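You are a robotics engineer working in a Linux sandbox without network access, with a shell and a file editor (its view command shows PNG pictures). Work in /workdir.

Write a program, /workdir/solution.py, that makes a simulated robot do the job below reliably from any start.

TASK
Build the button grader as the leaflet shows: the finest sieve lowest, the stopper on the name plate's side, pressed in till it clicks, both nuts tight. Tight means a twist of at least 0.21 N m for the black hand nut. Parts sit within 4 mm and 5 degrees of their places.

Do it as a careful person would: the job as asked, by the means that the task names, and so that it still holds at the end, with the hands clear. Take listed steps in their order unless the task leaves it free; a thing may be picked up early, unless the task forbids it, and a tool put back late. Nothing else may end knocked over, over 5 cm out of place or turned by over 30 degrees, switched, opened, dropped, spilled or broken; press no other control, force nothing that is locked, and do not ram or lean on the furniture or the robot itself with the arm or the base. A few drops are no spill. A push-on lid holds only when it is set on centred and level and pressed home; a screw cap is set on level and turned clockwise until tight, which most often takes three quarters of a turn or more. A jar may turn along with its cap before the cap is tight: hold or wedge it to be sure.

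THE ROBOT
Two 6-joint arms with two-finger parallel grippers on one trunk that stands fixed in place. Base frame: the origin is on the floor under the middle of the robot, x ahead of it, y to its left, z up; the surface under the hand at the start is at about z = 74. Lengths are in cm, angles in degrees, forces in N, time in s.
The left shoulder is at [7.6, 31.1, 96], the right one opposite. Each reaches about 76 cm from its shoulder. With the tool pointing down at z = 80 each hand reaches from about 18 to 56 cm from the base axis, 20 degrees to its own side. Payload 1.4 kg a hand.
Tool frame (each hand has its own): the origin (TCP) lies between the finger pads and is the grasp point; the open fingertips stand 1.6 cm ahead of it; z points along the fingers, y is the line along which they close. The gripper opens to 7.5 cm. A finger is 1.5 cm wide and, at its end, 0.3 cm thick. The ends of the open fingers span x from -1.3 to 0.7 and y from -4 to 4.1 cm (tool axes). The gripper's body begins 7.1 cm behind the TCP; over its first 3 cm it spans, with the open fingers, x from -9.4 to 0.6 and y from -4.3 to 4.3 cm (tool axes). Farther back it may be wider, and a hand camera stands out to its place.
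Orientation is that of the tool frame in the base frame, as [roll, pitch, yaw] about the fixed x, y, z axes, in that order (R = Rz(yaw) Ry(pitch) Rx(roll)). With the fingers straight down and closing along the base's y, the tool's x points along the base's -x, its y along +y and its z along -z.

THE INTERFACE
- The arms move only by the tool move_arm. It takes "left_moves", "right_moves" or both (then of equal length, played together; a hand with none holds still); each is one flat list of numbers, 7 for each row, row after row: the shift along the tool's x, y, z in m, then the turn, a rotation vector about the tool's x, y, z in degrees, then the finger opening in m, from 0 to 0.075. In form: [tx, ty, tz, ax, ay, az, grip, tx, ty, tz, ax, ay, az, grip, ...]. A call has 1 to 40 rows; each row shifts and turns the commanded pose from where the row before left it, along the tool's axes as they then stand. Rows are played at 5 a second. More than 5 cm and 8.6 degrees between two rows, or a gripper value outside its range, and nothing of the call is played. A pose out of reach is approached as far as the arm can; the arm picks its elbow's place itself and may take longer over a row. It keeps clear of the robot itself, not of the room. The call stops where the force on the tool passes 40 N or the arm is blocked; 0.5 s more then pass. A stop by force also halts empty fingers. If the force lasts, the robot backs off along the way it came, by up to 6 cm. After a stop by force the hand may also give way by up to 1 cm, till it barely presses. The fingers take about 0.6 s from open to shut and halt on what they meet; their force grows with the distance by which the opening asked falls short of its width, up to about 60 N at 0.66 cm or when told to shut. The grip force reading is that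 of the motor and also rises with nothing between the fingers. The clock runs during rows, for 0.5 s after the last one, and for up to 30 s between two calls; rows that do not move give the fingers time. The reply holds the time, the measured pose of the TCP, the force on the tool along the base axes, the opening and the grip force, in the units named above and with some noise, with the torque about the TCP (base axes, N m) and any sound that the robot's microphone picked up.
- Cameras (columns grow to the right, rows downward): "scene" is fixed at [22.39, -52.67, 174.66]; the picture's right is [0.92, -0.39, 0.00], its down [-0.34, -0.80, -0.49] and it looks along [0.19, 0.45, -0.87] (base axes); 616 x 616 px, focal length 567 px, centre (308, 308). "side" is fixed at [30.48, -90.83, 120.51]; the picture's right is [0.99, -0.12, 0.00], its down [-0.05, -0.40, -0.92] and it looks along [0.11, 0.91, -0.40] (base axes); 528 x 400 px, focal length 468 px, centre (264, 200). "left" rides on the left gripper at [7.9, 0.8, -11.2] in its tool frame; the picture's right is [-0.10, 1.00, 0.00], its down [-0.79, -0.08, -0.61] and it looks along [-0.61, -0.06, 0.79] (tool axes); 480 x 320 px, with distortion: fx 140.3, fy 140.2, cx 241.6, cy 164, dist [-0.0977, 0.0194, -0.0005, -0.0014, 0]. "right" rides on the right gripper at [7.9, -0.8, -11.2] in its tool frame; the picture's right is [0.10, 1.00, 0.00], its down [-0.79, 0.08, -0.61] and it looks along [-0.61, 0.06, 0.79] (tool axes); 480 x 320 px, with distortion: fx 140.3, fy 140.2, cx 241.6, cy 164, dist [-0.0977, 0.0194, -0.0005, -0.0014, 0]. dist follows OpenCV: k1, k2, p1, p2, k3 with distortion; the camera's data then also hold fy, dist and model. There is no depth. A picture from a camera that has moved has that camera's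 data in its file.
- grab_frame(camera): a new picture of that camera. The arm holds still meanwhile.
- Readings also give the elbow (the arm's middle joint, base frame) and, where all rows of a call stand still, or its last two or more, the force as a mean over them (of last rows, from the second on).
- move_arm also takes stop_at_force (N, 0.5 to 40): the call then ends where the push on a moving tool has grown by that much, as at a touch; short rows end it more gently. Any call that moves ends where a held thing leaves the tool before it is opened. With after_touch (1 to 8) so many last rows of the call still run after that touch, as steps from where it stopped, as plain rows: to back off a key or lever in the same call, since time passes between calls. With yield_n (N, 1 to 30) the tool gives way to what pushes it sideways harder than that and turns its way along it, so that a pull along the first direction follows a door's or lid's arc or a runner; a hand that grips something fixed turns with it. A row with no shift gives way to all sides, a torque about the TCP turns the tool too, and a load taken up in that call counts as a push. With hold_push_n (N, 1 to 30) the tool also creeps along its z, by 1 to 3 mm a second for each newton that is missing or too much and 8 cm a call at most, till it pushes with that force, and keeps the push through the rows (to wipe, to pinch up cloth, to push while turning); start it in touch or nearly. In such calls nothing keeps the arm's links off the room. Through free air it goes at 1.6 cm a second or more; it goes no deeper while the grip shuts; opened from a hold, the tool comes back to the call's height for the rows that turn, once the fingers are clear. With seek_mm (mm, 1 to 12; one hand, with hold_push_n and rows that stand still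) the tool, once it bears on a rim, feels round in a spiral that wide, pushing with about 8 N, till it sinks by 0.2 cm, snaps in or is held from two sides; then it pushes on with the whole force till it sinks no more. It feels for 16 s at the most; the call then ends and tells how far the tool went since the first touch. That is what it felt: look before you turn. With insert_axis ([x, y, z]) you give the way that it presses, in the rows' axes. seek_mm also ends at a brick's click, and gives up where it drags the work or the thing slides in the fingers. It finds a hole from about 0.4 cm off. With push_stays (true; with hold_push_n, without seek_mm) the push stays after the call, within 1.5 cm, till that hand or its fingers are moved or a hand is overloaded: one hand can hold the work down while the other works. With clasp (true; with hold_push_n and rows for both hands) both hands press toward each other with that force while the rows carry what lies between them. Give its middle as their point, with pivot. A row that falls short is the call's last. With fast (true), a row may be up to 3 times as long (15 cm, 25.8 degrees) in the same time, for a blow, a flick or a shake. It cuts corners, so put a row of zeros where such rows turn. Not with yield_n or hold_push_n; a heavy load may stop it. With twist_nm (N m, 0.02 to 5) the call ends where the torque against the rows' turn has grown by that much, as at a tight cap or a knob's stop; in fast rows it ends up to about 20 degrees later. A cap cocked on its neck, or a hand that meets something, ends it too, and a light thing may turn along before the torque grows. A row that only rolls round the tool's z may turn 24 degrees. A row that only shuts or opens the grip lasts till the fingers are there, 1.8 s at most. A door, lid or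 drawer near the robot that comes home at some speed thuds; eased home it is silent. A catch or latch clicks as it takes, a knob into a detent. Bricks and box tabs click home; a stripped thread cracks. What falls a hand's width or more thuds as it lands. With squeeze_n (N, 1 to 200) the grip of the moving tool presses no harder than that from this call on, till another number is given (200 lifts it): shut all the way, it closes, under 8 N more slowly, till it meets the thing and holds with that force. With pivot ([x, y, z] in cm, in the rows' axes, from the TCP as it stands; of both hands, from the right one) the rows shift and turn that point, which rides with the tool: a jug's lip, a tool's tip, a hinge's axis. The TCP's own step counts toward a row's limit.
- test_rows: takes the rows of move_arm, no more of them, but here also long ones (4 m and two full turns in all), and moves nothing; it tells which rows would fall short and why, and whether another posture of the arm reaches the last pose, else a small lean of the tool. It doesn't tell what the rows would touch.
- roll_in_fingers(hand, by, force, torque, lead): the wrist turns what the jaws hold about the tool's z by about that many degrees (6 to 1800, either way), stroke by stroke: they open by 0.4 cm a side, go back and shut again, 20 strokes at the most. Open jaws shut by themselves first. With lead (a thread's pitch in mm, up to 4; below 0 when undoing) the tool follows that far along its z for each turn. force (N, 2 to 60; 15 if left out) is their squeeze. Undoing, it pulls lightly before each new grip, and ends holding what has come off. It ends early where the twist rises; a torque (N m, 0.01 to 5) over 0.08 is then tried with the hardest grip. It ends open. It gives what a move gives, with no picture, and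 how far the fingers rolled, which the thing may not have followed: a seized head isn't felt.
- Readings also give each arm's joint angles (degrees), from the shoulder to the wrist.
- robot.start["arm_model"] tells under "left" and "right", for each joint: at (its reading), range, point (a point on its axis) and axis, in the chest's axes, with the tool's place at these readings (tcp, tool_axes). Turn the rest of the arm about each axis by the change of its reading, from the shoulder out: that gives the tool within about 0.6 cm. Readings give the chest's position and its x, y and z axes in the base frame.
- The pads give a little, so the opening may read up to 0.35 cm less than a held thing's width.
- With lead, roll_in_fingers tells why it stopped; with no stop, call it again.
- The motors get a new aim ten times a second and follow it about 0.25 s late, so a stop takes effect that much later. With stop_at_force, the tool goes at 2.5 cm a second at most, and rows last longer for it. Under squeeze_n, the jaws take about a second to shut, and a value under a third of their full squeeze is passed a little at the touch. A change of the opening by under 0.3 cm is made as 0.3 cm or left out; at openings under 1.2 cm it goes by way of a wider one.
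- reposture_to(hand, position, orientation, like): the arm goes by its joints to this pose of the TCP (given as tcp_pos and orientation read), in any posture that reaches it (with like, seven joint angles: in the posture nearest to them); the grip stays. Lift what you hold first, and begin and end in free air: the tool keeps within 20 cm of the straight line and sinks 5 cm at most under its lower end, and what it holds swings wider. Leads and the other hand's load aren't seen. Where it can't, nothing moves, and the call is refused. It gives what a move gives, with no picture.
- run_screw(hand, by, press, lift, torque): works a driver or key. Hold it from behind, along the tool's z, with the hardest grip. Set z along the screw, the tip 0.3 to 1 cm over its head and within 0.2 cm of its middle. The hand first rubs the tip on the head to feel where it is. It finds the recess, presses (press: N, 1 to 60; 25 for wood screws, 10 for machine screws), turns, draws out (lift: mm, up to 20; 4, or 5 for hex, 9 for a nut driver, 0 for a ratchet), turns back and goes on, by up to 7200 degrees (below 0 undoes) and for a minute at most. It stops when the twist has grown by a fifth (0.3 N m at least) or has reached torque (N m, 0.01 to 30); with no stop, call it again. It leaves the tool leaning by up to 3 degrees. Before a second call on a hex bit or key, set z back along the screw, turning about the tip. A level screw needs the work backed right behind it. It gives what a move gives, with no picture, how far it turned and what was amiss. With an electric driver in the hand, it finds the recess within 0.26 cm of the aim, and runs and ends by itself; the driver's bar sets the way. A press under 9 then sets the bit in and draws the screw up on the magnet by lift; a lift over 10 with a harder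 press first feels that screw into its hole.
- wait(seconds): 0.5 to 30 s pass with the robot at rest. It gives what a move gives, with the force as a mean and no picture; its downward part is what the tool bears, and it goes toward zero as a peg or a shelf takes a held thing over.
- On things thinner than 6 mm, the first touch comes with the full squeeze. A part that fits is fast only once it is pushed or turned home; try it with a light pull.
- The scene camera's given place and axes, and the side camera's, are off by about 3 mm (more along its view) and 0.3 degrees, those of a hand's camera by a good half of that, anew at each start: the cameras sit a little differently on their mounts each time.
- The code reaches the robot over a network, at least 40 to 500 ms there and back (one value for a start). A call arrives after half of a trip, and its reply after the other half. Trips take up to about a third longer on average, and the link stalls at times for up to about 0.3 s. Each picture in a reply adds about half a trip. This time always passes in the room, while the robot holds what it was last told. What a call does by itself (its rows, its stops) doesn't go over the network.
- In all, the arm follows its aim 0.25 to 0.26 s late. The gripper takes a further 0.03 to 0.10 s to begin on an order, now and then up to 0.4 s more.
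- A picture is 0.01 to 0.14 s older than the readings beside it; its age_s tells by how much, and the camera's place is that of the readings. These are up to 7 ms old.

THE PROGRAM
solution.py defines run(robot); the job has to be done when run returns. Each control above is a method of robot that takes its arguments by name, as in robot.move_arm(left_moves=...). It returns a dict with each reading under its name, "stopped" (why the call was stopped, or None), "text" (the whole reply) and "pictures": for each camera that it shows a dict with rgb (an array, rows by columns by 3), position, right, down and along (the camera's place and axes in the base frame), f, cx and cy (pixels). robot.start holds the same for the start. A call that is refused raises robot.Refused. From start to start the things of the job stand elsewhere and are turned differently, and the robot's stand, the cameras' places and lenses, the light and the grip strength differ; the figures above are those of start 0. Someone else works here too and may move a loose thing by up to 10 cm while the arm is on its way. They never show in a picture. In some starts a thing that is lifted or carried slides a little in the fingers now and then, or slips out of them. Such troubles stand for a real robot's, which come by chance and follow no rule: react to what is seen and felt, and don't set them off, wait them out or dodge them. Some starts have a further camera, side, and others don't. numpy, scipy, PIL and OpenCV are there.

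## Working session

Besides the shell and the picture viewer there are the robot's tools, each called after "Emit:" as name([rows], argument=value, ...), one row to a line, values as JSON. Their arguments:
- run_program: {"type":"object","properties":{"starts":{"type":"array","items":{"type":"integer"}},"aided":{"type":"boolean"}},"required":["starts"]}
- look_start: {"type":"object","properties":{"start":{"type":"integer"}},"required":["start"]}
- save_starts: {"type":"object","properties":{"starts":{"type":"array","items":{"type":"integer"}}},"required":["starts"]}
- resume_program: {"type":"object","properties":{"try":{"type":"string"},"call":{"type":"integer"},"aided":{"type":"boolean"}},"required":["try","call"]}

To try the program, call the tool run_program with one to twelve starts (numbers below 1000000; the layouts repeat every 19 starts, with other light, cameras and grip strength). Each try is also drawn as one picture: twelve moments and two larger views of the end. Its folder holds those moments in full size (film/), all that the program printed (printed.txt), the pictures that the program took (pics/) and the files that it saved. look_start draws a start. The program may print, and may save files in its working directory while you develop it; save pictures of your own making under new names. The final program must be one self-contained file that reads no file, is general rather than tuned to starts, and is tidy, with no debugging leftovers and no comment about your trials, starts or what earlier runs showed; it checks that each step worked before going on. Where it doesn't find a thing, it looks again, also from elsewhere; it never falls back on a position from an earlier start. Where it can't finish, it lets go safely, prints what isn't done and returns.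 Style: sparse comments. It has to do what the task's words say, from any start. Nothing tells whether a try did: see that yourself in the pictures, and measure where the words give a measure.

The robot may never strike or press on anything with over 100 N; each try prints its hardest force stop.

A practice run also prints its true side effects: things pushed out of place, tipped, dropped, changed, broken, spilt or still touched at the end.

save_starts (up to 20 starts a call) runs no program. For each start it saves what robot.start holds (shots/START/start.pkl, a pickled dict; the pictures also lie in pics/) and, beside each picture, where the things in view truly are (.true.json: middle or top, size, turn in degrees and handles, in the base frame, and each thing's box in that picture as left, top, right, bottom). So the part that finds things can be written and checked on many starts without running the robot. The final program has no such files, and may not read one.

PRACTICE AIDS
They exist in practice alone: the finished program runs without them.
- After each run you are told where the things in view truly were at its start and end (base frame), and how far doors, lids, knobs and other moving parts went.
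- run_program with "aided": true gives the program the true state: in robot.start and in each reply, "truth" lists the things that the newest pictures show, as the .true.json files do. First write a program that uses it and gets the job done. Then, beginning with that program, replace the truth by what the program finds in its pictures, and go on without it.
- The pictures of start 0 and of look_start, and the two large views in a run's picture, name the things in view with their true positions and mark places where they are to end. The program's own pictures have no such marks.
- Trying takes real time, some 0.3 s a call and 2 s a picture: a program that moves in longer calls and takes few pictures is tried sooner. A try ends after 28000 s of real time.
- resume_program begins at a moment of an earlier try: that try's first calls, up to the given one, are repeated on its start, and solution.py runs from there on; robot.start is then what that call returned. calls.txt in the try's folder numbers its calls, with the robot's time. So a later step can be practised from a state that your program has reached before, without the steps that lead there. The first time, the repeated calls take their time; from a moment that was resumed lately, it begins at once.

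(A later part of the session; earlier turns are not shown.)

Emit:
run_program(starts=[1,2,3,5,6,8,9,12,7,13,14,15], aided=true)

```text
start 1: the program ran to its end; ended at 1757 s after 736 calls; force stops 0; side effects: none; picture: runs/032_start1/film.png
truly, at the start (base frame, cm): grader base middle [45.1, 9.4, 86.4], turned 177.0 degrees; white catch pan middle [54.7, 48.4, 75.5], turned -120.0 degrees; red sieve middle [50.5, -8.3, 75.5], turned 109.0 degrees; yellow sieve middle [31.0, 32.3, 75.5], turned 70.0 degrees; green sieve middle [36.2, -28.8, 75.5], turned 170.0 degrees; blue sieve middle [35.6, 56.3, 75.5], turned 83.0 degrees; black sieve middle [27.1, -13.8, 75.5], turned 165.0 degrees; wooden lid middle [49.1, 26.3, 75.5], turned -66.0 degrees; cross bar middle [23.2, 7.0, 74.6], turned 112.0 degrees; rubber buffer middle [32.0, -39.1, 74.5], turned 179.0 degrees; rubber buffer middle [49.9, -23.9, 74.5], turned 158.0 degrees; orange stopper middle [37.6, -7.7, 75.1], turned 22.0 degrees; black hand nut middle [20.9, -26.5, 74.8], turned 179.0 degrees; black hand nut middle [22.1, -32.1, 74.8], turned 153.0 degrees
truly, at the end (base frame, cm): grader base middle [45.1, 9.4, 86.4], turned 177.0 degrees; white catch pan middle [45.2, 9.3, 78.8], turned 177.0 degrees; red sieve middle [45.2, 9.3, 81.3], turned 177.0 degrees; yellow sieve middle [45.2, 9.2, 83.8], turned 87.0 degrees; green sieve middle [45.2, 9.1, 86.3], turned 177.0 degrees; blue sieve middle [45.2, 9.1, 88.8], turned -3.0 degrees; black sieve middle [45.2, 9.0, 91.3], turned -93.0 degrees; wooden lid middle [45.2, 8.9, 93.8], turned 177.0 degrees; cross bar middle [45.1, 9.3, 96.1], turned -3.0 degrees; rubber buffer middle [54.3, 8.8, 97.2], turned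 -128.0 degrees; orange stopper middle [45.4, 11.9, 93.9], turned -12.0 degrees; black hand nut middle [54.3, 8.9, 98.5], turned -150.0 degrees; black hand nut middle [36.0, 10.0, 98.5], turned -106.0 degrees
Setback: a move was stopped: stopped in row 27 (left hand): the held thing left the tool; the commanded pose is now the measured one
Setback: the buffer is not where it was
DONE

start 2: the program ran to its end; ended at 1739 s after 656 calls; force stops 0; side effects: none; picture: runs/032_start2/film.png
truly, at the start (base frame, cm): grader base middle [43.4, 12.6, 86.4], turned -172.0 degrees; white catch pan middle [47.8, 63.7, 75.5], turned -179.0 degrees; red sieve middle [47.4, -4.4, 75.5], turned -98.0 degrees; yellow sieve middle [34.2, 33.6, 75.5], turned 0.0 degrees; green sieve middle [41.1, -29.1, 75.5], turned -178.0 degrees; blue sieve middle [30.8, 53.0, 75.5], turned 104.0 degrees; black sieve middle [28.5, -5.4, 75.5], turned -74.0 degrees; wooden lid middle [49.7, 38.9, 75.5], turned 78.0 degrees; cross bar middle [26.7, 15.5, 74.6], turned -86.0 degrees; rubber buffer middle [61.7, -10.5, 74.5], turned -121.0 degrees; rubber buffer middle [39.6, -18.0, 74.5], turned -171.0 degrees; orange stopper middle [18.1, -2.2, 75.1], turned 82.0 degrees; black hand nut middle [21.1, 15.4, 74.8], turned -172.0 degrees; black hand nut middle [24.0, -17.8, 74.8], turned 116.0 degrees
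truly, at the end (base frame, cm): grader base middle [43.4, 12.6, 86.4], turned -172.0 degrees; white catch pan middle [43.4, 12.7, 78.8], turned -172.0 degrees; red sieve middle [43.4, 12.8, 81.3], turned -83.0 degrees; yellow sieve middle [43.4, 12.8, 83.8], turned 7.0 degrees; green sieve middle [43.3, 12.9, 86.3], turned -173.0 degrees; blue sieve middle [43.3, 12.9, 88.8], turned 97.0 degrees; black sieve middle [43.3, 12.9, 91.3], turned 7.0 degrees; wooden lid middle [43.3, 13.0, 93.8], turned -173.0 degrees; cross bar middle [43.4, 12.8, 96.1], turned -173.0 degrees; rubber buffer middle [52.5, 13.9, 97.2], turned -44.0 degrees; rubber buffer middle [34.2, 11.5, 97.2], turned -92.0 degrees; orange stopper middle [42.9, 16.0, 93.9], turned 179.0 degrees; black hand nut middle [52.5, 13.8, 98.5], turned -61.0 degrees; black hand nut middle [34.2, 11.4, 98.5], turned -171.0 degrees
Setback: the red is not where it was
DONE

start 3: the program ran to its end; ended at 1685 s after 713 calls; force stops 0; side effects: none; picture: runs/032_start3/film.png
truly, at the start (base frame, cm): grader base middle [45.7, 6.4, 86.4], turned -90.0 degrees; white catch pan middle [59.8, 42.5, 75.5], turned -62.0 degrees; red sieve middle [59.4, -15.9, 75.5], turned 171.0 degrees; yellow sieve middle [34.6, 30.9, 75.5], turned -76.0 degrees; green sieve middle [56.6, -39.0, 75.5], turned -39.0 degrees; blue sieve middle [34.0, 47.2, 75.5], turned 167.0 degrees; black sieve middle [37.3, -16.2, 75.5], turned -11.0 degrees; wooden lid middle [59.8, 26.1, 75.5], turned -84.0 degrees; cross bar middle [30.2, 10.8, 74.6], turned -63.0 degrees; rubber buffer middle [40.6, -27.4, 74.5], turned -148.0 degrees; rubber buffer middle [32.6, -33.6, 74.5], turned 17.0 degrees; orange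 stopper middle [39.9, -47.0, 75.1], turned -104.0 degrees; black hand nut middle [27.3, -29.6, 74.8], turned -136.0 degrees; black hand nut middle [35.1, -28.1, 74.8], turned 30.0 degrees
truly, at the end (base frame, cm): grader base middle [40.7, 6.1, 86.4], turned -115.0 degrees; white catch pan middle [40.7, 6.1, 78.8], turned 155.0 degrees; red sieve middle [40.8, 6.0, 81.3], turned 155.0 degrees; yellow sieve middle [40.7, 5.9, 83.8], turned 155.0 degrees; green sieve middle [40.7, 6.0, 86.3], turned 65.0 degrees; blue sieve middle [40.7, 6.0, 88.8], turned 65.0 degrees; black sieve middle [40.7, 6.0, 91.3], turned -25.0 degrees; wooden lid middle [40.8, 6.0, 93.8], turned -115.0 degrees; cross bar middle [40.8, 6.2, 96.1], turned -114.0 degrees; rubber buffer middle [36.9, -2.3, 97.2], turned -81.0 degrees; rubber buffer middle [44.6, 14.5, 97.2], turned 152.0 degrees; orange stopper middle [38.1, 7.2, 93.9], turned -19.0 degrees; black hand nut middle [44.6, 14.5, 98.5], turned -95.0 degrees; black hand nut middle [36.9, -2.2, 98.5], turned 83.0 degrees
Setback: the nut would not go in
DONE

start 5: the program ran to its end; ended at 2367 s after 991 calls; force stops 0; side effects: none; picture: runs/032_start5/film.png
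truly, at the start (base frame, cm): grader base middle [53.3, 16.7, 86.4], turned -91.0 degrees; white catch pan middle [76.0, 49.1, 75.5], turned -130.0 degrees; red sieve middle [62.6, -5.5, 75.5], turned -106.0 degrees; yellow sieve middle [39.1, 39.1, 75.5], turned -96.0 degrees; green sieve middle [47.2, -30.4, 75.5], turned -161.0 degrees; blue sieve middle [38.5, 56.5, 75.5], turned 172.0 degrees; black sieve middle [36.1, -12.6, 75.5], turned -1.0 degrees; wooden lid middle [60.1, 39.3, 75.5], turned -85.0 degrees; cross bar middle [35.5, 18.2, 74.6], turned -81.0 degrees; rubber buffer middle [30.8, -23.2, 74.5], turned -87.0 degrees; rubber buffer middle [38.4, -0.6, 74.5], turned -131.0 degrees; orange stopper middle [50.7, -1.0, 75.1], turned -151.0 degrees; black hand nut middle [72.9, -25.2, 74.8], turned 9.0 degrees; black hand nut middle [51.5, -15.6, 74.8], turned -37.0 degrees
truly, at the end (base frame, cm): grader base middle [41.2, -2.8, 86.4], turned -106.0 degrees; white catch pan middle [41.3, -2.8, 78.8], turned 74.0 degrees; red sieve middle [41.3, -2.7, 81.3], turned -16.0 degrees; yellow sieve middle [41.3, -2.6, 83.8], turned 164.0 degrees; green sieve middle [41.2, -2.6, 86.3], turned -106.0 degrees; blue sieve middle [41.1, -2.7, 88.8], turned 74.0 degrees; black sieve middle [41.0, -2.7, 91.3], turned -16.0 degrees; wooden lid middle [41.0, -2.6, 93.8], turned -106.0 degrees; cross bar middle [41.1, -2.8, 96.1], turned -107.0 degrees; rubber buffer middle [43.7, 6.0, 97.2], turned 26.0 degrees; rubber buffer middle [38.5, -11.6, 97.2], turned -109.0 degrees; orange stopper middle [38.1, -1.8, 93.9], turned -128.0 degrees; black hand nut middle [43.8, 6.0, 98.5], turned 76.0 degrees; black hand nut middle [38.6, -11.6, 98.5], turned -4.0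 degrees
Setback: the base is not where it was
Setback: the buffer is not where it was
DONE

start 6: the program ran to its end; ended at 1018 s after 449 calls; force stops 0; side effects: gr lid is still touched; picture: runs/032_start6/film.png
truly, at the start (base frame, cm): grader base middle [60.4, 9.6, 86.4], turned 39.0 degrees; white catch pan middle [57.1, 53.2, 75.5], turned 156.0 degrees; red sieve middle [64.6, -16.1, 75.5], turned -109.0 degrees; yellow sieve middle [42.1, 33.9, 75.5], turned -82.0 degrees; green sieve middle [53.9, -37.1, 75.5], turned 13.0 degrees; blue sieve middle [40.3, 51.3, 75.5], turned -67.0 degrees; black sieve middle [46.8, -10.7, 75.5], turned -88.0 degrees; wooden lid middle [68.7, 36.5, 75.5], turned -161.0 degrees; cross bar middle [44.3, 11.4, 74.6], turned -90.0 degrees; rubber buffer middle [48.3, -22.4, 74.5], turned 13.0 degrees; rubber buffer middle [41.7, -41.8, 74.5], turned 48.0 degrees; orange stopper middle [36.8, 7.8, 75.1], turned -19.0 degrees; black hand nut middle [38.7, -30.5, 74.8], turned -170.0 degrees; black hand nut middle [37.8, -21.7, 74.8], turned 4.0 degrees
truly, at the end (base frame, cm): grader base middle [60.4, 9.6, 86.4], turned 39.0 degrees; white catch pan middle [60.3, 9.6, 78.8], turned 129.0 degrees; red sieve middle [60.3, 9.6, 81.3], turned 39.0 degrees; yellow sieve middle [60.3, 9.5, 83.8], turned -51.0 degrees; green sieve middle [60.4, 9.5, 86.3], turned 129.0 degrees; blue sieve middle [60.4, 9.5, 88.8], turned -50.0 degrees; black sieve middle [60.3, 9.5, 91.3], turned -50.0 degrees; wooden lid middle [60.2, 9.4, 93.8], turned 40.0 degrees; cross bar middle [54.1, 39.1, 74.6], turned 83.0 degrees; rubber buffer middle [48.3, -22.4, 74.5], turned 13.0 degrees; rubber buffer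 middle [41.7, -41.8, 74.5], turned 48.0 degrees; orange stopper middle [36.8, 7.8, 75.1], turned -19.0 degrees; black hand nut middle [38.7, -30.5, 74.8], turned -170.0 degrees; black hand nut middle [37.8, -21.7, 74.8], turned 4.0 degrees; leaflet middle [87.7, -3.4, 87.3], turned -84.0 degrees
Setback: a move was stopped: stopped in row 6 (left hand): the held thing left the tool; the commanded pose is now the measured one
Setback: the lid was not gripped
Setback: found no way to bring the stopper to its seat
Setback: found no way to bring the stopper to its seat
Setback: found no way to bring the stopper to its seat
Setback: found no way to bring the stopper to its seat
Setback: found no way to bring the stopper to its seat
Setback: found no way to bring the stopper to its seat
e 1418, in fetch
    raise Trouble(f"found no way to bring the {kind} to its seat")
<run_path>.Trouble: found no way to bring the stopper to its seat

start 8: the program ran to its end; ended at 1445 s after 624 calls; force stops 0; side effects: none; picture: runs/032_start8/film.png
truly, at the start (base frame, cm): grader base middle [39.1, 19.6, 86.4], turned -95.0 degrees; white catch pan middle [53.8, 61.2, 75.5], turned -126.0 degrees; red sieve middle [50.0, -2.2, 75.5], turned -116.0 degrees; yellow sieve middle [30.0, 41.3, 75.5], turned -70.0 degrees; green sieve middle [34.5, -30.9, 75.5], turned 25.0 degrees; blue sieve middle [35.0, 70.5, 75.5], turned -81.0 degrees; black sieve middle [30.6, -3.8, 75.5], turned -45.0 degrees; wooden lid middle [47.3, 39.8, 75.5], turned -92.0 degrees; cross bar middle [51.7, 20.5, 74.6], turned 99.0 degrees; rubber buffer middle [19.3, -0.1, 74.5], turned -107.0 degrees; rubber buffer middle [23.5, -29.5, 74.5], turned 131.0 degrees; orange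 stopper middle [23.4, -19.8, 75.1], turned -101.0 degrees; black hand nut middle [50.2, -14.8, 74.8], turned 136.0 degrees; black hand nut middle [45.9, -21.4, 74.8], turned -126.0 degrees; leaflet middle [71.5, 14.6, 87.3], turned -92.0 degrees
truly, at the end (base frame, cm): grader base middle [37.2, 12.6, 86.4], turned -107.0 degrees; white catch pan middle [37.2, 12.5, 78.8], turned 73.0 degrees; red sieve middle [37.3, 12.6, 81.3], turned -107.0 degrees; yellow sieve middle [37.3, 12.6, 83.8], turned 163.0 degrees; green sieve middle [37.4, 12.7, 86.3], turned 163.0 degrees; blue sieve middle [37.4, 12.6, 88.8], turned 163.0 degrees; black sieve middle [37.4, 12.5, 91.3], turned -107.0 degrees; wooden lid middle [37.4, 12.5, 93.8], turned -107.0 degrees; cross bar middle [37.3, 12.7, 96.1], turned 73.0 degrees; rubber buffer middle [39.9, 21.3, 97.2], turned 145.0 degrees; rubber buffer middle [34.5, 3.7, 97.2], turned -48.0 degrees; orange stopper middle [34.6, 13.3, 93.9], turned -28.0 degrees; black hand nut middle [39.8, 21.4, 98.5], turned -156.0 degrees; black hand nut middle [34.5, 3.8, 98.5], turned -60.0 degrees
DONE

start 9: the program ran to its end; ended at 2010 s after 885 calls; force stops 0; side effects: none; picture: runs/032_start9/film.png
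truly, at the start (base frame, cm): grader base middle [44.2, 13.7, 86.4], turned -83.0 degrees; white catch pan middle [60.6, 53.7, 75.5], turned -43.0 degrees; red sieve middle [47.1, -7.4, 75.5], turned -89.0 degrees; yellow sieve middle [31.9, 34.6, 75.5], turned -105.0 degrees; green sieve middle [55.6, -24.9, 75.5], turned -144.0 degrees; blue sieve middle [28.1, 54.1, 75.5], turned -54.0 degrees; black sieve middle [33.0, -6.8, 75.5], turned -85.0 degrees; wooden lid middle [48.9, 35.6, 75.5], turned -100.0 degrees; cross bar middle [25.4, 17.3, 74.6], turned 136.0 degrees; rubber buffer middle [32.7, 6.0, 74.5], turned 12.0 degrees; rubber buffer middle [20.9, -15.0, 74.5], turned -85.0 degrees; orange stopper middle [21.8, 1.4, 75.1], turned 156.0 degrees; black hand nut middle [56.2, -2.8, 74.8], turned -99.0 degrees; black hand nut middle [42.8, -36.1, 74.8], turned 149.0 degrees
truly, at the end (base frame, cm): grader base middle [42.5, 4.3, 86.4], turned -110.0 degrees; white catch pan middle [42.4, 4.3, 78.8], turned 160.0 degrees; red sieve middle [42.5, 4.3, 81.3], turned 160.0 degrees; yellow sieve middle [42.6, 4.3, 83.8], turned 160.0 degrees; green sieve middle [42.6, 4.3, 86.3], turned -110.0 degrees; blue sieve middle [42.6, 4.3, 88.8], turned 160.0 degrees; black sieve middle [42.6, 4.3, 91.3], turned -110.0 degrees; wooden lid middle [42.7, 4.2, 93.8], turned -110.0 degrees; cross bar middle [42.5, 4.4, 96.1], turned 70.0 degrees; rubber buffer middle [45.6, 12.8, 97.2], turned -158.0 degrees; rubber buffer middle [39.2, -4.3, 97.2], turned -8.0 degrees; orange stopper middle [39.8, 5.3, 93.9], turned -174.0 degrees; black hand nut middle [39.2, -4.3, 98.5], turned -70.0 degrees; black hand nut middle [45.7, 12.9, 98.5], turned -112.0 degrees
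Setback: an arm touched something
Setback: the buffer would not go in
DONE

start 12: the program ran to its end; ended at 1547 s after 717 calls; force stops 0; side effects: none; picture: runs/032_start12/film.png
truly, at the start (base frame, cm): grader base middle [48.7, 6.1, 86.4], turned -83.0 degrees; white catch pan middle [55.7, 46.4, 75.5], turned 11.0 degrees; red sieve middle [60.6, -18.3, 75.5], turned 0.0 degrees; yellow sieve middle [37.3, 26.0, 75.5], turned -90.0 degrees; green sieve middle [60.7, -33.7, 75.5], turned -139.0 degrees; blue sieve middle [37.0, 43.0, 75.5], turned 70.0 degrees; black sieve middle [40.3, -19.1, 75.5], turned -102.0 degrees; wooden lid middle [57.0, 27.7, 75.5], turned -78.0 degrees; cross bar middle [31.0, 0.4, 74.6], turned -99.0 degrees; rubber buffer middle [33.8, -35.7, 74.5], turned -12.0 degrees; rubber buffer middle [52.3, -46.4, 74.5], turned -98.0 degrees; orange stopper middle [65.1, 2.8, 75.1], turned -9.0 degrees; black hand nut middle [34.1, -31.0, 74.8], turned 110.0 degrees; black hand nut middle [46.1, -38.0, 74.8], turned 54.0 degrees
truly, at the end (base frame, cm): grader base middle [39.9, -14.5, 86.4], turned -99.0 degrees; white catch pan middle [39.9, -14.4, 78.8], turned -99.0 degrees; red sieve middle [39.9, -14.3, 81.3], turned 81.0 degrees; yellow sieve middle [39.8, -14.2, 83.8], turned 171.0 degrees; green sieve middle [39.7, -14.3, 86.3], turned -99.0 degrees; blue sieve middle [39.6, -14.3, 88.8], turned -9.0 degrees; black sieve middle [39.5, -14.3, 91.3], turned -99.0 degrees; wooden lid middle [39.5, -14.2, 93.8], turned -99.0 degrees; cross bar middle [39.8, -14.4, 96.1], turned -99.0 degrees; rubber buffer middle [41.3, -5.4, 97.2], turned 129.0 degrees; rubber buffer middle [38.4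, -23.5, 97.2], turned -6.0 degrees; orange stopper middle [36.5, -13.7, 93.9], turned 2.0 degrees; black hand nut middle [41.4, -5.4, 98.5], turned 166.0 degrees; black hand nut middle [38.4, -23.5, 98.5], turned 98.0 degrees
Setback: a move was stopped: stopped in row 6 (left hand): the held thing left the tool; the commanded pose is now the measured one
Setback: the lid does not sit in its place
DONE

start 7: the program ran to its end; ended at 1448 s after 666 calls; force stops 1, the hardest at 40 N; side effects: none; picture: runs/032_start7/film.png
truly, at the start (base frame, cm): grader base middle [53.4, 6.1, 86.4], turned -95.0 degrees; white catch pan middle [74.3, 44.9, 75.5], turned -162.0 degrees; red sieve middle [45.9, -27.4, 75.5], turned -113.0 degrees; yellow sieve middle [42.8, 28.0, 75.5], turned -88.0 degrees; green sieve middle [71.6, -32.3, 75.5], turned 110.0 degrees; blue sieve middle [45.1, 47.7, 75.5], turned -3.0 degrees; black sieve middle [35.7, -8.0, 75.5], turned -30.0 degrees; wooden lid middle [58.7, 31.8, 75.5], turned -92.0 degrees; cross bar middle [31.7, 22.8, 74.6], turned -97.0 degrees; rubber buffer middle [43.4, -45.6, 74.5], turned 180.0 degrees; rubber buffer middle [64.2, -18.0, 74.5], turned 89.0 degrees; orange stopper middle [38.5, 13.2, 75.1], turned -122.0 degrees; black hand nut middle [33.4, 5.9, 74.8], turned 8.0 degrees; black hand nut middle [57.3, -32.1, 74.8], turned 16.0 degrees
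truly, at the end (base frame, cm): grader base middle [50.2, 8.0, 86.4], turned -90.0 degrees; white catch pan middle [50.2, 8.1, 78.8], turned -180.0 degrees; red sieve middle [50.3, 8.1, 81.3], turned 0.0 degrees; yellow sieve middle [50.4, 8.1, 83.8], turned -180.0 degrees; green sieve middle [50.3, 8.2, 86.3], turned -180.0 degrees; blue sieve middle [50.4, 8.1, 88.8], turned -90.0 degrees; black sieve middle [50.3, 8.1, 91.3], turned -90.0 degrees; wooden lid middle [50.3, 8.1, 93.8], turned -90.0 degrees; cross bar middle [50.3, 8.0, 96.1], turned -90.0 degrees; rubber buffer middle [43.4, -45.6, 74.5], turned 180.0 degrees; rubber buffer middle [50.2, -1.2, 97.2], turned 148.0 degrees; orange stopper middle [47.3, 8.1, 93.9], turned -92.0 degrees; black hand nut middle [33.4, 5.9, 74.8], turned 8.0 degrees; black hand nut middle [57.3, -32.1, 74.8], turned 16.0 degrees
Setback: a move was stopped: stopped in row 13 (left hand): the held thing left the tool; the commanded pose is now the measured one
Setback: the buffer does not sit in its place
Setback: a move was stopped: stopped in row 4 (right hand): the force on the tool passed its limit at 40 N (the readings are from after the stop); the commanded pose is now the measured one
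Setback: the buffer is not where it was
Setback: cannot find: buffer
Setback: cannot find: buffer
Setback: cannot find: buffer
^^
  File "solution.py", line 1833, in find_missing
    raise Trouble("cannot find: " + ", ".join(missing()))
<run_path>.Trouble: cannot find: buffer

start 13: the program ran to its end; ended at 1736 s after 832 calls; force stops 0; side effects: none; picture: runs/032_start13/film.png
truly, at the start (base frame, cm): grader base middle [49.8, 10.8, 86.4], turned -91.0 degrees; white catch pan middle [61.2, 55.5, 75.5], turned -24.0 degrees; red sieve middle [63.2, -10.8, 75.5], turned 171.0 degrees; yellow sieve middle [42.6, 35.0, 75.5], turned -118.0 degrees; green sieve middle [70.4, -26.6, 75.5], turned -112.0 degrees; blue sieve middle [40.3, 55.2, 75.5], turned -123.0 degrees; black sieve middle [34.7, -11.7, 75.5], turned -103.0 degrees; wooden lid middle [59.5, 33.8, 75.5], turned -92.0 degrees; cross bar middle [34.6, 12.5, 74.6], turned 98.0 degrees; rubber buffer middle [50.2, -39.4, 74.5], turned -145.0 degrees; rubber buffer middle [44.7, -23.4, 74.5], turned -23.0 degrees; orange stopper middle [36.8, -29.7, 75.1], turned -23.0 degrees; black hand nut middle [32.4, -40.6, 74.8], turned -7.0 degrees; black hand nut middle [51.6, -19.4, 74.8], turned -16.0 degrees
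truly, at the end (base frame, cm): grader base middle [43.0, 3.1, 86.4], turned -104.0 degrees; white catch pan middle [43.1, 3.1, 78.8], turned 167.0 degrees; red sieve middle [43.1, 3.1, 81.3], turned 167.0 degrees; yellow sieve middle [43.0, 3.1, 83.8], turned 77.0 degrees; green sieve middle [43.0, 3.1, 86.3], turned -13.0 degrees; blue sieve middle [42.9, 3.0, 88.8], turned 77.0 degrees; black sieve middle [42.8, 3.0, 91.3], turned -104.0 degrees; wooden lid middle [42.8, 3.1, 93.8], turned -104.0 degrees; cross bar middle [43.0, 3.2, 96.1], turned 76.0 degrees; rubber buffer middle [45.1, 12.1, 97.2], turned -98.0 degrees; rubber buffer middle [40.8, -5.9, 97.2], turned 38.0 degrees; orange stopper middle [39.9, 3.8, 93.9], turned -37.0 degrees; black hand nut middle [45.2, 12.0, 98.5], turned 89.0 degrees; black hand nut middle [40.9, -5.9, 98.5], turned 26.0 degrees
Setback: the yellow is not where it was
DONE

start 14: the program ran to its end; ended at 1759 s after 948 calls; force stops 0; side effects: gr bar is still touched; picture: runs/032_start14/film.png
truly, at the start (base frame, cm): grader base middle [51.9, 5.6, 86.4], turned -91.0 degrees; white catch pan middle [63.2, 44.8, 75.5], turned -40.0 degrees; red sieve middle [61.8, -13.9, 75.5], turned 83.0 degrees; yellow sieve middle [38.2, 29.0, 75.5], turned 80.0 degrees; green sieve middle [66.6, -40.4, 75.5], turned -103.0 degrees; blue sieve middle [44.6, 44.8, 75.5], turned -10.0 degrees; black sieve middle [36.5, -18.8, 75.5], turned -41.0 degrees; wooden lid middle [57.3, 26.1, 75.5], turned -99.0 degrees; cross bar middle [33.9, 9.9, 74.6], turned -74.0 degrees; rubber buffer middle [31.3, -45.1, 74.5], turned 53.0 degrees; rubber buffer middle [51.1, -26.5, 74.5], turned 136.0 degrees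; orange stopper middle [37.4, -5.1, 75.1], turned -168.0 degrees; black hand nut middle [43.9, -31.1, 74.8], turned 62.0 degrees; black hand nut middle [47.1, -41.9, 74.8], turned -134.0 degrees
truly, at the end (base frame, cm): grader base middle [43.7, -6.8, 86.4], turned -70.0 degrees; white catch pan middle [43.7, -6.7, 78.8], turned -70.0 degrees; red sieve middle [43.7, -6.7, 81.3], turned 110.0 degrees; yellow sieve middle [43.8, -6.6, 83.8], turned 20.0 degrees; green sieve middle [43.7, -6.6, 86.3], turned 20.0 degrees; blue sieve middle [43.8, -6.7, 88.8], turned -70.0 degrees; black sieve middle [43.7, -6.7, 91.3], turned 20.0 degrees; wooden lid middle [43.6, -6.6, 93.8], turned -70.0 degrees; cross bar middle [42.8, -5.2, 99.7], turned -70.0 degrees; rubber buffer middle [31.3, -45.1, 74.5], turned 53.0 degrees; rubber buffer middle [51.1, -26.5, 74.5], turned 136.0 degrees; orange stopper middle [40.8, -7.7, 93.9], turned 172.0 degrees; black hand nut middle [43.9, -31.1, 74.8], turned 62.0 degrees; black hand nut middle [47.1, -41.9, 74.8], turned -134.0 degrees
Setback: the bar is not where it was
Setback: the bar would not go in
Setback: the bar would not go in
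Setback: the bar would not go in
Setback: the bar would not go in
Setback: the bar would not go in
Setback: the bar would not go in
,*a,**k)
  File "solution.py", line 1506, in enter
    raise Trouble(f"the {thing.kind} would not go in")
<run_path>.Trouble: the bar would not go in

start 15: the program ran to its end; ended at 1820 s after 856 calls; force stops 0; side effects: none; picture: runs/032_start15/film.png
truly, at the start (base frame, cm): grader base middle [53.1, 8.4, 86.4], turned -94.0 degrees; white catch pan middle [58.4, 49.7, 75.5], turned 86.0 degrees; red sieve middle [49.7, -13.7, 75.5], turned -64.0 degrees; yellow sieve middle [39.5, 31.3, 75.5], turned 9.0 degrees; green sieve middle [64.6, -34.5, 75.5], turned 77.0 degrees; blue sieve middle [41.7, 48.7, 75.5], turned 72.0 degrees; black sieve middle [33.5, -11.7, 75.5], turned -82.0 degrees; wooden lid middle [57.5, 32.4, 75.5], turned -106.0 degrees; cross bar middle [35.5, 13.7, 74.6], turned -131.0 degrees; rubber buffer middle [63.7, -5.1, 74.5], turned 171.0 degrees; rubber buffer middle [34.9, -24.7, 74.5], turned -20.0 degrees; orange stopper middle [35.9, -37.7, 75.1], turned -153.0 degrees; black hand nut middle [42.0, -42.3, 74.8], turned 101.0 degrees; black hand nut middle [51.0, -41.0, 74.8], turned 18.0 degrees
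truly, at the end (base frame, cm): grader base middle [52.9, 4.9, 86.4], turned -95.0 degrees; white catch pan middle [52.9, 4.9, 78.8], turned -4.0 degrees; red sieve middle [52.9, 4.9, 81.3], turned -4.0 degrees; yellow sieve middle [52.9, 4.9, 83.8], turned -94.0 degrees; green sieve middle [52.9, 4.9, 86.3], turned 176.0 degrees; blue sieve middle [52.8, 4.9, 88.8], turned -4.0 degrees; black sieve middle [52.8, 4.9, 91.3], turned -94.0 degrees; wooden lid middle [52.8, 5.0, 93.8], turned -94.0 degrees; cross bar middle [53.0, 4.8, 96.1], turned -95.0 degrees; rubber buffer middle [53.6, 14.0, 97.2], turned -178.0 degrees; rubber buffer middle [52.2, -4.3, 97.2], turned 5.0 degrees; orange stopper middle [49.8, 5.2, 93.9], turned -57.0 degrees; black hand nut middle [42.0, -42.3, 74.8], turned 101.0 degrees; black hand nut middle [51.0, -41.0, 74.8], turned 18.0 degrees
Setback: cannot find: nut
Setback: cannot find: nut
Setback: cannot find: nut
Setback: cannot find: nut
Setback: cannot find: nut
Setback: cannot find: nut
^^^^^
  File "solution.py", line 1833, in find_missing
    raise Trouble("cannot find: " + ", ".join(missing()))
<run_path>.Trouble: cannot find: nut
```

```bash
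cd /workdir && for k in 1 2 12 5 13; do echo "=== $k"; grep -E "stack true|== |TROUBLE" runs/032_start$k/log.txt | sed -E 's/ +/ /g; s/\[ /[/g; s/ \]/]/g; s/([^0-9])0\.([0-9])/\1.\2/g; s/-?0\. /0 /g; s/-?0\.\]/0]/g' | cut -d' ' -f2- | awk '/== lid/{p=1} p' | head -24| cut -c1-220; done
```

```text
=== 1
536 #204 == lid
591 #225 stack true [45.1 9.4 177.] [-.1 .1] [-.1 .1] [-.1 0] [-.1 .1] [0 .1] [20.8 42.6] est [0 .1] [-.1 0] [-.1 -.1] [-.1 0] [0 0] [0 0]
598 #225 stack true [45.1 9.4 177.] [-.1 .1] [-.1 .1] [-.1 0] [-.1 .1] [0 .1] [20.8 42.6] est [0 .1] [-.1 0] [-.1 -.1] [-.1 0] [0 0] [0 0]
601 #225 stack true [45.1 9.4 177.] [-.1 .1] [-.1 .1] [-.1 0] [-.1 .1] [0 .1] [20.8 42.6] est [0 .1] [-.1 0] [-.1 -.1] [-.1 0] [0 0] [0 0]
603 #225 stack true [45.1 9.4 177.] [-.1 .1] [-.1 .1] [-.1 0] [-.1 .1] [0 .1] [20.8 42.6] est [0 .1] [-.1 0] [-.1 -.1] [-.1 0] [0 0] [0 0]
604 #225 stack true [45.1 9.4 177.] [-.1 .1] [-.1 .1] [-.1 0] [-.1 .1] [0 .1] [20.8 42.6] est [0 .1] [-.1 0] [-.1 -.1] [-.1 0] [0 0] [0 0]
606 #225 stack true [45.1 9.4 177.] [-.1 .1] [-.1 .1] [-.1 0] [-.1 .1] [0 .1] [20.8 42.6] est [0 .1] [-.1 0] [-.1 -.1] [-.1 0] [0 0] [0 0]
609 #225 stack true [45.1 9.4 177.] [-.1 .1] [-.1 .1] [-.1 0] [-.1 .1] [0 .1] [20.8 42.6] est [0 .1] [-.1 0] [-.1 -.1] [-.1 0] [0 0] [0 0]
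615 #225 stack true [45.1 9.4 177.] [-.1 .1] [-.1 .1] [-.1 0] [-.1 .1] [0 .1] [20.8 42.6] est [0 .1] [-.1 0] [-.1 -.1] [-.1 0] [0 0] [0 0]
621 #225 stack true [45.1 9.4 177.] [-.1 .1] [-.1 .1] [-.1 0] [-.1 .1] [0 .1] [20.8 42.6] est [0 .1] [-.1 0] [-.1 -.1] [-.1 0] [0 0] [0 0]
628 #225 stack true [45.1 9.4 177.] [-.1 .1] [-.1 .1] [-.1 0] [-.1 .1] [0 .1] [20.8 42.6] est [0 .1] [-.1 0] [-.1 -.1] [-.1 0] [0 0] [0 0]
691 #246 stack true [45.1 9.4 177.] [-.1 .1] [-.1 .1] [-.1 0] [-.1 .1] [0 .1] [20.8 42.6] est [0 .1] [-.1 0] [-.1 -.1] [-.1 0] [0 0] [0 0]
695 #246 stack true [45.1 9.4 177.] [-.1 .1] [-.1 .1] [-.1 0] [-.1 .1] [0 .1] [20.8 42.6] est [0 .1] [-.1 0] [-.1 -.1] [-.1 0] [0 0] [0 0]
750 #265 stack true [45.1 9.4 177.] [-.1 .1] [-.1 .1] [-.1 0] [-.1 .1] [0 .1] [20.8 42.6] est [0 .1] [-.1 0] [0 -.1] [-.1 0] [0 0] [0 0]
754 #265 stack true [45.1 9.4 177.] [-.1 .1] [-.1 .1] [-.1 0] [-.1 .1] [0 .1] [20.8 42.6] est [0 .1] [-.1 0] [0 -.1] [-.1 0] [0 0] [0 0]
758 #265 stack true [45.1 9.4 177.] [-.1 .1] [-.1 .1] [-.1 0] [-.1 .1] [0 .1] [20.8 42.6] est [0 .1] [-.1 0] [0 -.1] [-.1 0] [0 0] [0 0]
762 #265 stack true [45.1 9.4 177.] [-.1 .1] [-.1 .1] [-.1 0] [-.1 .1] [0 .1] [20.8 42.6] est [0 .1] [-.1 0] [0 -.1] [-.1 0] [0 0] [0 0]
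767 #265 stack true [45.1 9.4 177.] [-.1 .1] [-.1 .1] [-.1 0] [-.1 .1] [0 .1] [20.8 42.6] est [0 .1] [-.1 0] [0 -.1] [-.1 0] [0 0] [0 0]
775 #265 stack true [45.1 9.4 177.] [-.1 .1] [-.1 .1] [-.1 0] [-.1 .1] [0 .1] [20.8 42.6] est [0 .1] [-.1 0] [0 -.1] [-.1 0] [0 0] [0 0]
781 #265 stack true [45.1 9.4 177.] [-.1 .1] [-.1 .1] [-.1 0] [-.1 .1] [0 .1] [20.8 42.6] est [0 .1] [-.1 0] [0 -.1] [-.1 0] [0 0] [0 0]
786 #265 stack true [45.1 9.4 177.] [-.1 .1] [-.1 .1] [-.1 0] [-.1 .1] [0 .1] [20.8 42.6] est [0 .1] [-.1 0] [0 -.1] [-.1 0] [0 0] [0 0]
812 #277 TROUBLE a move was stopped: stopped in row 27 (left hand): the held thing left the tool; the commanded pose is now the measured one
813 #279 == lid
857 #285 stack true [45.1 9.4 177.] [-.1 .1] [-.1 .1] [-.1 0] [-.1 .1] [0 .1] [20.8 42.6] est [0 .1] [-.1 0] [-.1 -.1] [-.1 0] [0 0] [0 0]
=== 2
574 #206 == lid
649 #229 stack true [43.4 12.6 -172.] [0 -.1] [0 -.1] [.1 0] [.1 0] [0 .1] [23.4 27.4] est [-.1 0] [-.1 -.1] [0 -.1] [0 0] [0 0] [0 .1]
652 #229 stack true [43.4 12.6 -172.] [0 -.1] [0 -.1] [.1 0] [.1 0] [0 .1] [23.4 27.4] est [-.1 0] [-.1 -.1] [0 -.1] [0 0] [0 0] [0 .1]
656 #229 stack true [43.4 12.6 -172.] [0 -.1] [0 -.1] [.1 0] [.1 0] [0 .1] [23.4 27.4] est [-.1 0] [-.1 -.1] [0 -.1] [0 0] [0 0] [0 .1]
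660 #229 stack true [43.4 12.6 -172.] [0 -.1] [0 -.1] [.1 0] [.1 0] [0 .1] [23.4 27.4] est [-.1 0] [-.1 -.1] [0 -.1] [0 0] [0 0] [0 .1]
665 #229 stack true [43.4 12.6 -172.] [0 -.1] [0 -.1] [.1 0] [.1 0] [0 .1] [23.4 27.4] est [-.1 0] [-.1 -.1] [0 -.1] [0 0] [0 0] [0 .1]
670 #229 stack true [43.4 12.6 -172.] [0 -.1] [0 -.1] [.1 0] [.1 0] [0 .1] [23.4 27.4] est [-.1 0] [-.1 -.1] [0 -.1] [0 0] [0 0] [0 .1]
675 #229 stack true [43.4 12.6 -172.] [0 -.1] [0 -.1] [.1 0] [.1 0] [0 .1] [23.4 27.4] est [-.1 0] [-.1 -.1] [0 -.1] [0 0] [0 0] [0 .1]
679 #229 stack true [43.4 12.6 -172.] [0 -.1] [0 -.1] [.1 0] [.1 0] [0 .1] [23.4 27.4] est [-.1 0] [-.1 -.1] [0 -.1] [0 0] [0 0] [0 .1]
684 #229 stack true [43.4 12.6 -172.] [0 -.1] [0 -.1] [.1 0] [.1 0] [0 .1] [23.4 27.4] est [-.1 0] [-.1 -.1] [0 -.1] [0 0] [0 0] [0 .1]
688 #229 stack true [43.4 12.6 -172.] [0 -.1] [0 -.1] [.1 0] [.1 0] [0 .1] [23.4 27.4] est [-.1 0] [-.1 -.1] [0 -.1] [0 0] [0 0] [0 .1]
696 #229 stack true [43.4 12.6 -172.] [0 -.1] [0 -.1] [.1 0] [.1 0] [0 .1] [23.4 27.4] est [-.1 0] [-.1 -.1] [0 -.1] [0 0] [0 0] [0 .1]
701 #229 stack true [43.4 12.6 -172.] [0 -.1] [0 -.1] [.1 0] [.1 0] [0 .1] [23.4 27.4] est [-.1 0] [-.1 -.1] [0 -.1] [0 0] [0 0] [0 .1]
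705 #229 stack true [43.4 12.6 -172.] [0 -.1] [0 -.1] [.1 0] [.1 0] [0 .1] [23.4 27.4] est [-.1 0] [-.1 -.1] [0 -.1] [0 0] [0 0] [0 .1]
711 #229 stack true [43.4 12.6 -172.] [0 -.1] [0 -.1] [.1 0] [.1 0] [0 .1] [23.4 27.4] est [-.1 0] [-.1 -.1] [0 -.1] [0 0] [0 0] [0 .1]
714 #229 stack true [43.4 12.6 -172.] [0 -.1] [0 -.1] [.1 0] [.1 0] [0 .1] [23.4 27.4] est [-.1 0] [-.1 -.1] [0 -.1] [0 0] [0 0] [0 .1]
719 #229 stack true [43.4 12.6 -172.] [0 -.1] [0 -.1] [.1 0] [.1 0] [0 .1] [23.4 27.4] est [-.1 0] [-.1 -.1] [0 -.1] [0 0] [0 0] [0 .1]
725 #229 stack true [43.4 12.6 -172.] [0 -.1] [0 -.1] [.1 0] [.1 0] [0 .1] [23.4 27.4] est [-.1 0] [-.1 -.1] [0 -.1] [0 0] [0 0] [0 .1]
800 #249 stack true [43.4 12.6 -172.] [0 -.1] [0 -.1] [.1 0] [.1 0] [0 .1] [23.4 27.4] est [-.1 0] [-.1 -.1] [0 0] [0 0] [0 .1] [0 .1]
806 #249 stack true [43.4 12.6 -172.] [0 -.1] [0 -.1] [.1 0] [.1 0] [0 .1] [23.4 27.4] est [-.1 0] [-.1 -.1] [0 0] [0 0] [0 .1] [0 .1]
811 #249 stack true [43.4 12.6 -172.] [0 -.1] [0 -.1] [.1 0] [.1 0] [0 .1] [23.4 27.4] est [-.1 0] [-.1 -.1] [0 0] [0 0] [0 .1] [0 .1]
815 #249 stack true [43.4 12.6 -172.] [0 -.1] [0 -.1] [.1 0] [.1 0] [0 .1] [23.4 27.4] est [-.1 0] [-.1 -.1] [0 0] [0 0] [0 .1] [0 .1]
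885 #273 stack true [43.4 12.6 -172.] [0 -.1] [0 -.1] [.1 0] [.1 0] [.1 .1] [23.4 27.4] est [-.1 0] [-.1 -.1] [0 0] [0 0] [0 .1] [0 .1]
885 #273 stack true [43.4 12.6 -172.] [0 -.1] [0 -.1] [.1 0] [.1 0] [.1 .1] [23.4 27.4] est [-.1 0] [-.1 -.1] [0 0] [0 0] [0 .1] [0 .1]
=== 12
565 #220 == lid
646 #244 stack true [47.8 3.3 -92.] [0 .1] [0 .2] [-.1 .2] [-.1 .2] [-.1 .2] [41.3 -.3] est [0 0] [-.1 .1] [-.1 .1] [-.1 .1] [-.1 .2] [0 .3]
724 #266 stack true [44.3 -1. -112.] [-.1 .1] [-.1 .2] [-.2 .1] [-.2 .2] [-.1 .4] [33.6 15.5] est [.1 .1] [-.1 .1] [-.2 .2] [-.2 .2] [-.2 .3] [-.2 .4]
798 #289 stack true [43.7 -8.2 -107.] [-.1 .1] [-.1 .1] [-.2 0] [-.3 0] [-.3 .1] [27.8 11.] est [.2 .2] [-.2 0] [-.2 .1] [-.3 .1] [-.3 .2] [-.3 .2]
890 #312 stack true [40 -14.5 -99.] [-.1 0] [-.2 0] [-.2 0] [-.3 .1] [-.3 .1] [22.3 9.7] est [0 .1] [-.2 .1] [-.3 .1] [-.3 .1] [-.4 .1] [-.3 .1]
916 #321 TROUBLE a move was stopped: stopped in row 6 (left hand): the held thing left the tool; the commanded pose is now the measured one
918 #323 == lid
#362 stack true [40 -14.5 -99.] [-.1 0] [-.2 0] [-.2 0] [-.3 .1] [-.3 .1] [22.3 9.7] est [0 .1] [-.1 .1] [-.2 .1] [-.3 .1] [-.3 .1] [-.3 .1]
#379 stack true [40 -14.5 -99.] [-.1 0] [-.1 0] [-.2 0] [-.2 0] [-.1 0] [22.3 9.7] est [-.2 .1] [-.2 .1] [-.3 .1] [-.2 .1] [-.1 .1] [-.1 .1]
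#383 TROUBLE the lid does not sit in its place
#384 == lid
#409 stack true [40 -14.5 -99.] [-.1 0] [-.2 0] [-.3 0] [-.3 -.1] [-.2 -.1] [22.3 9.7] est [-.2 .1] [-.2 0] [-.3 0] [-.3 0] [-.2 0] [-.2 0]
#415 stack true [40 -14.5 -99.] [-.1 0] [-.2 0] [-.2 0] [-.1 -.1] [-.1 -.1] [22.3 9.7] est [-.2 .1] [-.2 0] [-.2 0] [-.1 -.1] [0 0] [-.1 0]
#419 == stopper
#461 stack true [40 -14.5 -99.] [-.1 0] [-.2 0] [-.2 0] [-.2 -.1] [-.1 0] [22.3 9.7] [-.1 .2] est [-.1 0] [-.2 .1] [-.2 0] [-.1 0] [-.1 0] [0 .1] [-.1 .1]
#461 stack true [40 -14.5 -99.] [-.1 0] [-.2 0] [-.2 0] [-.2 -.1] [-.1 0] [22.3 9.7] [-.1 .2] est [-.1 0] [-.2 .1] [-.2 0] [-.1 0] [-.1 0] [0 .1] [-.1 .1]
#465 == bar
#500 == buffer
#529 == buffer
#559 == nut
#638 == nut
=== 5
#441 == lid
#441 stack true [53.4 9.1 -94.] [0 0] [0 0] [0 0] [0 -.1] [-.1 0] [24.8 -.2] est [0 .1] [0 0] [0 0] [0 -.1] [-.1 0] [-.1 .1]
#441 stack true [53.4 9.1 -94.] [0 0] [0 0] [0 0] [0 -.1] [-.1 0] [24.8 -.2] est [0 .1] [0 0] [0 0] [0 -.1] [-.1 0] [-.1 .1]
#441 stack true [53.4 9.1 -94.] [0 0] [0 0] [0 0] [0 -.1] [-.1 0] [24.8 -.2] est [0 .1] [0 0] [0 0] [0 -.1] [-.1 0] [-.1 .1]
#441 stack true [53.4 9.1 -94.] [0 0] [0 0] [0 0] [0 -.1] [-.1 0] [24.8 -.2] est [0 .1] [0 0] [0 0] [0 -.1] [-.1 0] [-.1 .1]
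#441 stack true [53.4 9.1 -94.] [0 0] [0 0] [0 0] [0 -.1] [-.1 0] [24.8 -.2] est [0 .1] [0 0] [0 0] [0 -.1] [-.1 0] [-.1 .1]
#441 stack true [53.4 9.1 -94.] [0 0] [0 0] [0 0] [0 -.1] [-.1 0] [24.8 -.2] est [0 .1] [0 0] [0 0] [0 -.1] [-.1 0] [-.1 .1]
#441 stack true [53.4 9.1 -94.] [0 0] [0 0] [0 0] [0 -.1] [-.1 0] [24.8 -.2] est [0 .1] [0 0] [0 0] [0 -.1] [-.1 0] [-.1 .1]
#441 stack true [53.4 9.1 -94.] [0 0] [0 0] [0 0] [0 -.1] [-.1 0] [24.8 -.2] est [0 .1] [0 0] [0 0] [0 -.1] [-.1 0] [-.1 .1]
#441 stack true [53.4 9.1 -94.] [0 0] [0 0] [0 0] [0 -.1] [-.1 0] [24.8 -.2] est [0 .1] [0 0] [0 0] [0 -.1] [-.1 0] [-.1 .1]
#441 stack true [53.4 9.1 -94.] [0 0] [0 0] [0 0] [0 -.1] [-.1 0] [24.8 -.2] est [0 .1] [0 0] [0 0] [0 -.1] [-.1 0] [-.1 .1]
#441 stack true [53.4 9.1 -94.] [0 0] [0 0] [0 0] [0 -.1] [-.1 0] [24.8 -.2] est [0 .1] [0 0] [0 0] [0 -.1] [-.1 0] [-.1 .1]
#441 stack true [53.4 9.1 -94.] [0 0] [0 0] [0 0] [0 -.1] [-.1 0] [24.8 -.2] est [0 .1] [0 0] [0 0] [0 -.1] [-.1 0] [-.1 .1]
#441 stack true [53.4 9.1 -94.] [0 0] [0 0] [0 0] [0 -.1] [-.1 0] [24.8 -.2] est [0 .1] [0 0] [0 0] [0 -.1] [-.1 0] [-.1 .1]
#441 stack true [53.4 9.1 -94.] [0 0] [0 0] [0 0] [0 -.1] [-.1 0] [24.8 -.2] est [0 .1] [0 0] [0 0] [0 -.1] [-.1 0] [-.1 .1]
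#441 stack true [53.4 9.1 -94.] [0 0] [0 0] [0 0] [0 -.1] [-.1 0] [24.8 -.2] est [0 .1] [0 0] [0 0] [0 -.1] [-.1 0] [-.1 .1]
#441 stack true [53.4 9.1 -94.] [0 0] [0 0] [0 0] [0 -.1] [-.1 0] [24.8 -.2] est [0 .1] [0 0] [0 0] [0 -.1] [-.1 0] [-.1 .1]
#441 stack true [53.4 9.1 -94.] [0 0] [0 0] [0 0] [0 -.1] [-.1 0] [24.8 -.2] est [0 .1] [0 0] [0 0] [0 -.1] [-.1 0] [-.1 .1]
#467 stack true [53.3 6. -95.] [0 .1] [0 .1] [0 0] [-.1 -.1] [-.2 0] [21.7 .1] est [0 .1] [-.1 0] [-.1 0] [-.1 -.1] [-.3 0] [-.3 0]
#469 TROUBLE the base is not where it was
#470 == lid
#498 stack true [50.9 5.3 -108.] [-.1 0] [-.1 0] [-.1 -.1] [-.1 -.1] [-.1 0] [19.7 7.] est [-.1 0] [-.1 0] [-.1 0] [-.1 0] [-.2 .1] [-.1 .1]
#498 stack true [50.9 5.3 -108.] [-.1 0] [-.1 0] [-.1 -.1] [-.1 -.1] [-.1 0] [19.7 7.] est [-.1 0] [-.1 0] [-.1 0] [-.1 0] [-.2 .1] [-.1 .1]
#498 stack true [50.9 5.3 -108.] [-.1 0] [-.1 0] [-.1 -.1] [-.1 -.1] [-.1 0] [19.7 7.] est [-.1 0] [-.1 0] [-.1 0] [-.1 0] [-.2 .1] [-.1 .1]
=== 13
703 #295 == lid
771 #318 stack true [49.8 10.8 -91.] [0 .1] [0 0] [0 .1] [0 .1] [.1 .1] [30.2 2.3] est [-.1 .1] [-.1 0] [-.1 .1] [0 .1] [0 .1] [.1 0]
777 #318 stack true [49.8 10.8 -91.] [0 .1] [0 0] [0 .1] [0 .1] [.1 .1] [30.2 2.3] est [-.1 .1] [-.1 0] [-.1 .1] [0 .1] [0 .1] [.1 0]
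783 #318 stack true [49.8 10.8 -91.] [0 .1] [0 0] [0 .1] [0 .1] [.1 .1] [30.2 2.3] est [-.1 .1] [-.1 0] [-.1 .1] [0 .1] [0 .1] [.1 0]
788 #318 stack true [49.8 10.8 -91.] [0 .1] [0 0] [0 .1] [0 .1] [.1 .1] [30.2 2.3] est [-.1 .1] [-.1 0] [-.1 .1] [0 .1] [0 .1] [.1 0]
795 #318 stack true [49.8 10.8 -91.] [0 .1] [0 0] [0 .1] [0 .1] [.1 .1] [30.2 2.3] est [-.1 .1] [-.1 0] [-.1 .1] [0 .1] [0 .1] [.1 0]
801 #318 stack true [49.8 10.8 -91.] [0 .1] [0 0] [0 .1] [0 .1] [.1 .1] [30.2 2.3] est [-.1 .1] [-.1 0] [-.1 .1] [0 .1] [0 .1] [.1 0]
807 #318 stack true [49.8 10.8 -91.] [0 .1] [0 0] [0 .1] [0 .1] [.1 .1] [30.2 2.3] est [-.1 .1] [-.1 0] [-.1 .1] [0 .1] [0 .1] [.1 0]
900 #341 stack true [48.8 8.7 -88.] [0 0] [0 0] [-.1 0] [-.1 .1] [0 .1] [28.2 1.8] est [-.1 0] [-.1 0] [-.1 .1] [-.1 .1] [-.1 .1] [0 .1]
909 #341 stack true [48.8 8.7 -88.] [0 0] [0 0] [-.1 0] [-.1 .1] [0 .1] [28.2 1.8] est [-.1 0] [-.1 0] [-.1 .1] [-.1 .1] [-.1 .1] [0 .1]
919 #341 stack true [48.8 8.7 -88.] [0 0] [0 0] [-.1 0] [-.1 .1] [0 .1] [28.2 1.8] est [-.1 0] [-.1 0] [-.1 .1] [-.1 .1] [-.1 .1] [0 .1]
929 #341 stack true [48.8 8.7 -88.] [0 0] [0 0] [-.1 0] [-.1 .1] [0 .1] [28.2 1.8] est [-.1 0] [-.1 0] [-.1 .1] [-.1 .1] [-.1 .1] [0 .1]
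938 #341 stack true [48.8 8.7 -88.] [0 0] [0 0] [-.1 0] [-.1 .1] [0 .1] [28.2 1.8] est [-.1 0] [-.1 0] [-.1 .1] [-.1 .1] [-.1 .1] [0 .1]
949 #341 stack true [48.8 8.7 -88.] [0 0] [0 0] [-.1 0] [-.1 .1] [0 .1] [28.2 1.8] est [-.1 0] [-.1 0] [-.1 .1] [-.1 .1] [-.1 .1] [0 .1]
955 #341 stack true [48.8 8.7 -88.] [0 0] [0 0] [-.1 0] [-.1 .1] [0 .1] [28.2 1.8] est [-.1 0] [-.1 0] [-.1 .1] [-.1 .1] [-.1 .1] [0 .1]
962 #341 stack true [48.8 8.7 -88.] [0 0] [0 0] [-.1 0] [-.1 .1] [0 .1] [28.2 1.8] est [-.1 0] [-.1 0] [-.1 .1] [-.1 .1] [-.1 .1] [0 .1]
#387 stack true [47.9 6.1 -96.] [0 0] [0 0] [-.1 .1] [-.1 .2] [-.1 .2] [25. 6.3] est [-.1 .1] [-.1 .1] [-.2 .1] [-.2 .2] [-.3 .2] [-.2 .2]
#387 stack true [47.9 6.1 -96.] [0 0] [0 0] [-.1 .1] [-.1 .2] [-.1 .2] [25. 6.3] est [-.1 .1] [-.1 .1] [-.2 .1] [-.2 .2] [-.3 .2] [-.2 .2]
#410 stack true [46. 6.6 -85.] [-.1 0] [-.1 0] [-.2 .1] [-.2 .2] [-.3 .2] [26.4 3.3] est [-.1 .1] [-.1 .1] [-.2 .2] [-.2 .2] [-.3 .3] [-.3 .3]
#410 stack true [46. 6.6 -85.] [-.1 0] [-.1 0] [-.2 .1] [-.2 .2] [-.3 .2] [26.4 3.3] est [-.1 .1] [-.1 .1] [-.2 .2] [-.2 .2] [-.3 .3] [-.3 .3]
#433 stack true [45. 3.5 -93.] [-.1 .1] [-.1 0] [-.2 .1] [-.3 .2] [-.3 .3] [22.5 7.8] est [-.1 .1] [-.1 .1] [-.2 .2] [-.3 .2] [-.4 .3] [-.3 .3]
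#433 stack true [45. 3.5 -93.] [-.1 .1] [-.1 0] [-.2 .1] [-.3 .2] [-.3 .3] [22.5 7.8] est [-.1 .1] [-.1 .1] [-.2 .2] [-.3 .2] [-.4 .3] [-.3 .3]
#456 stack true [43. 3.1 -104.] [0 .1] [0 .1] [0 .2] [-.1 .3] [-.1 .3] [19.8 13.8] est [-.1 .1] [-.1 .1] [-.1 .2] [-.2 .2] [-.3 .3] [-.2 .3]
#480 stack true [43. 3.1 -104.] [0 .1] [0 .1] [0 .2] [-.1 .3] [-.1 .3] [19.8 13.8] est [-.1 .1] [-.1 .1] [-.1 .1] [-.2 .2] [-.2 .3] [-.2 .3]
```

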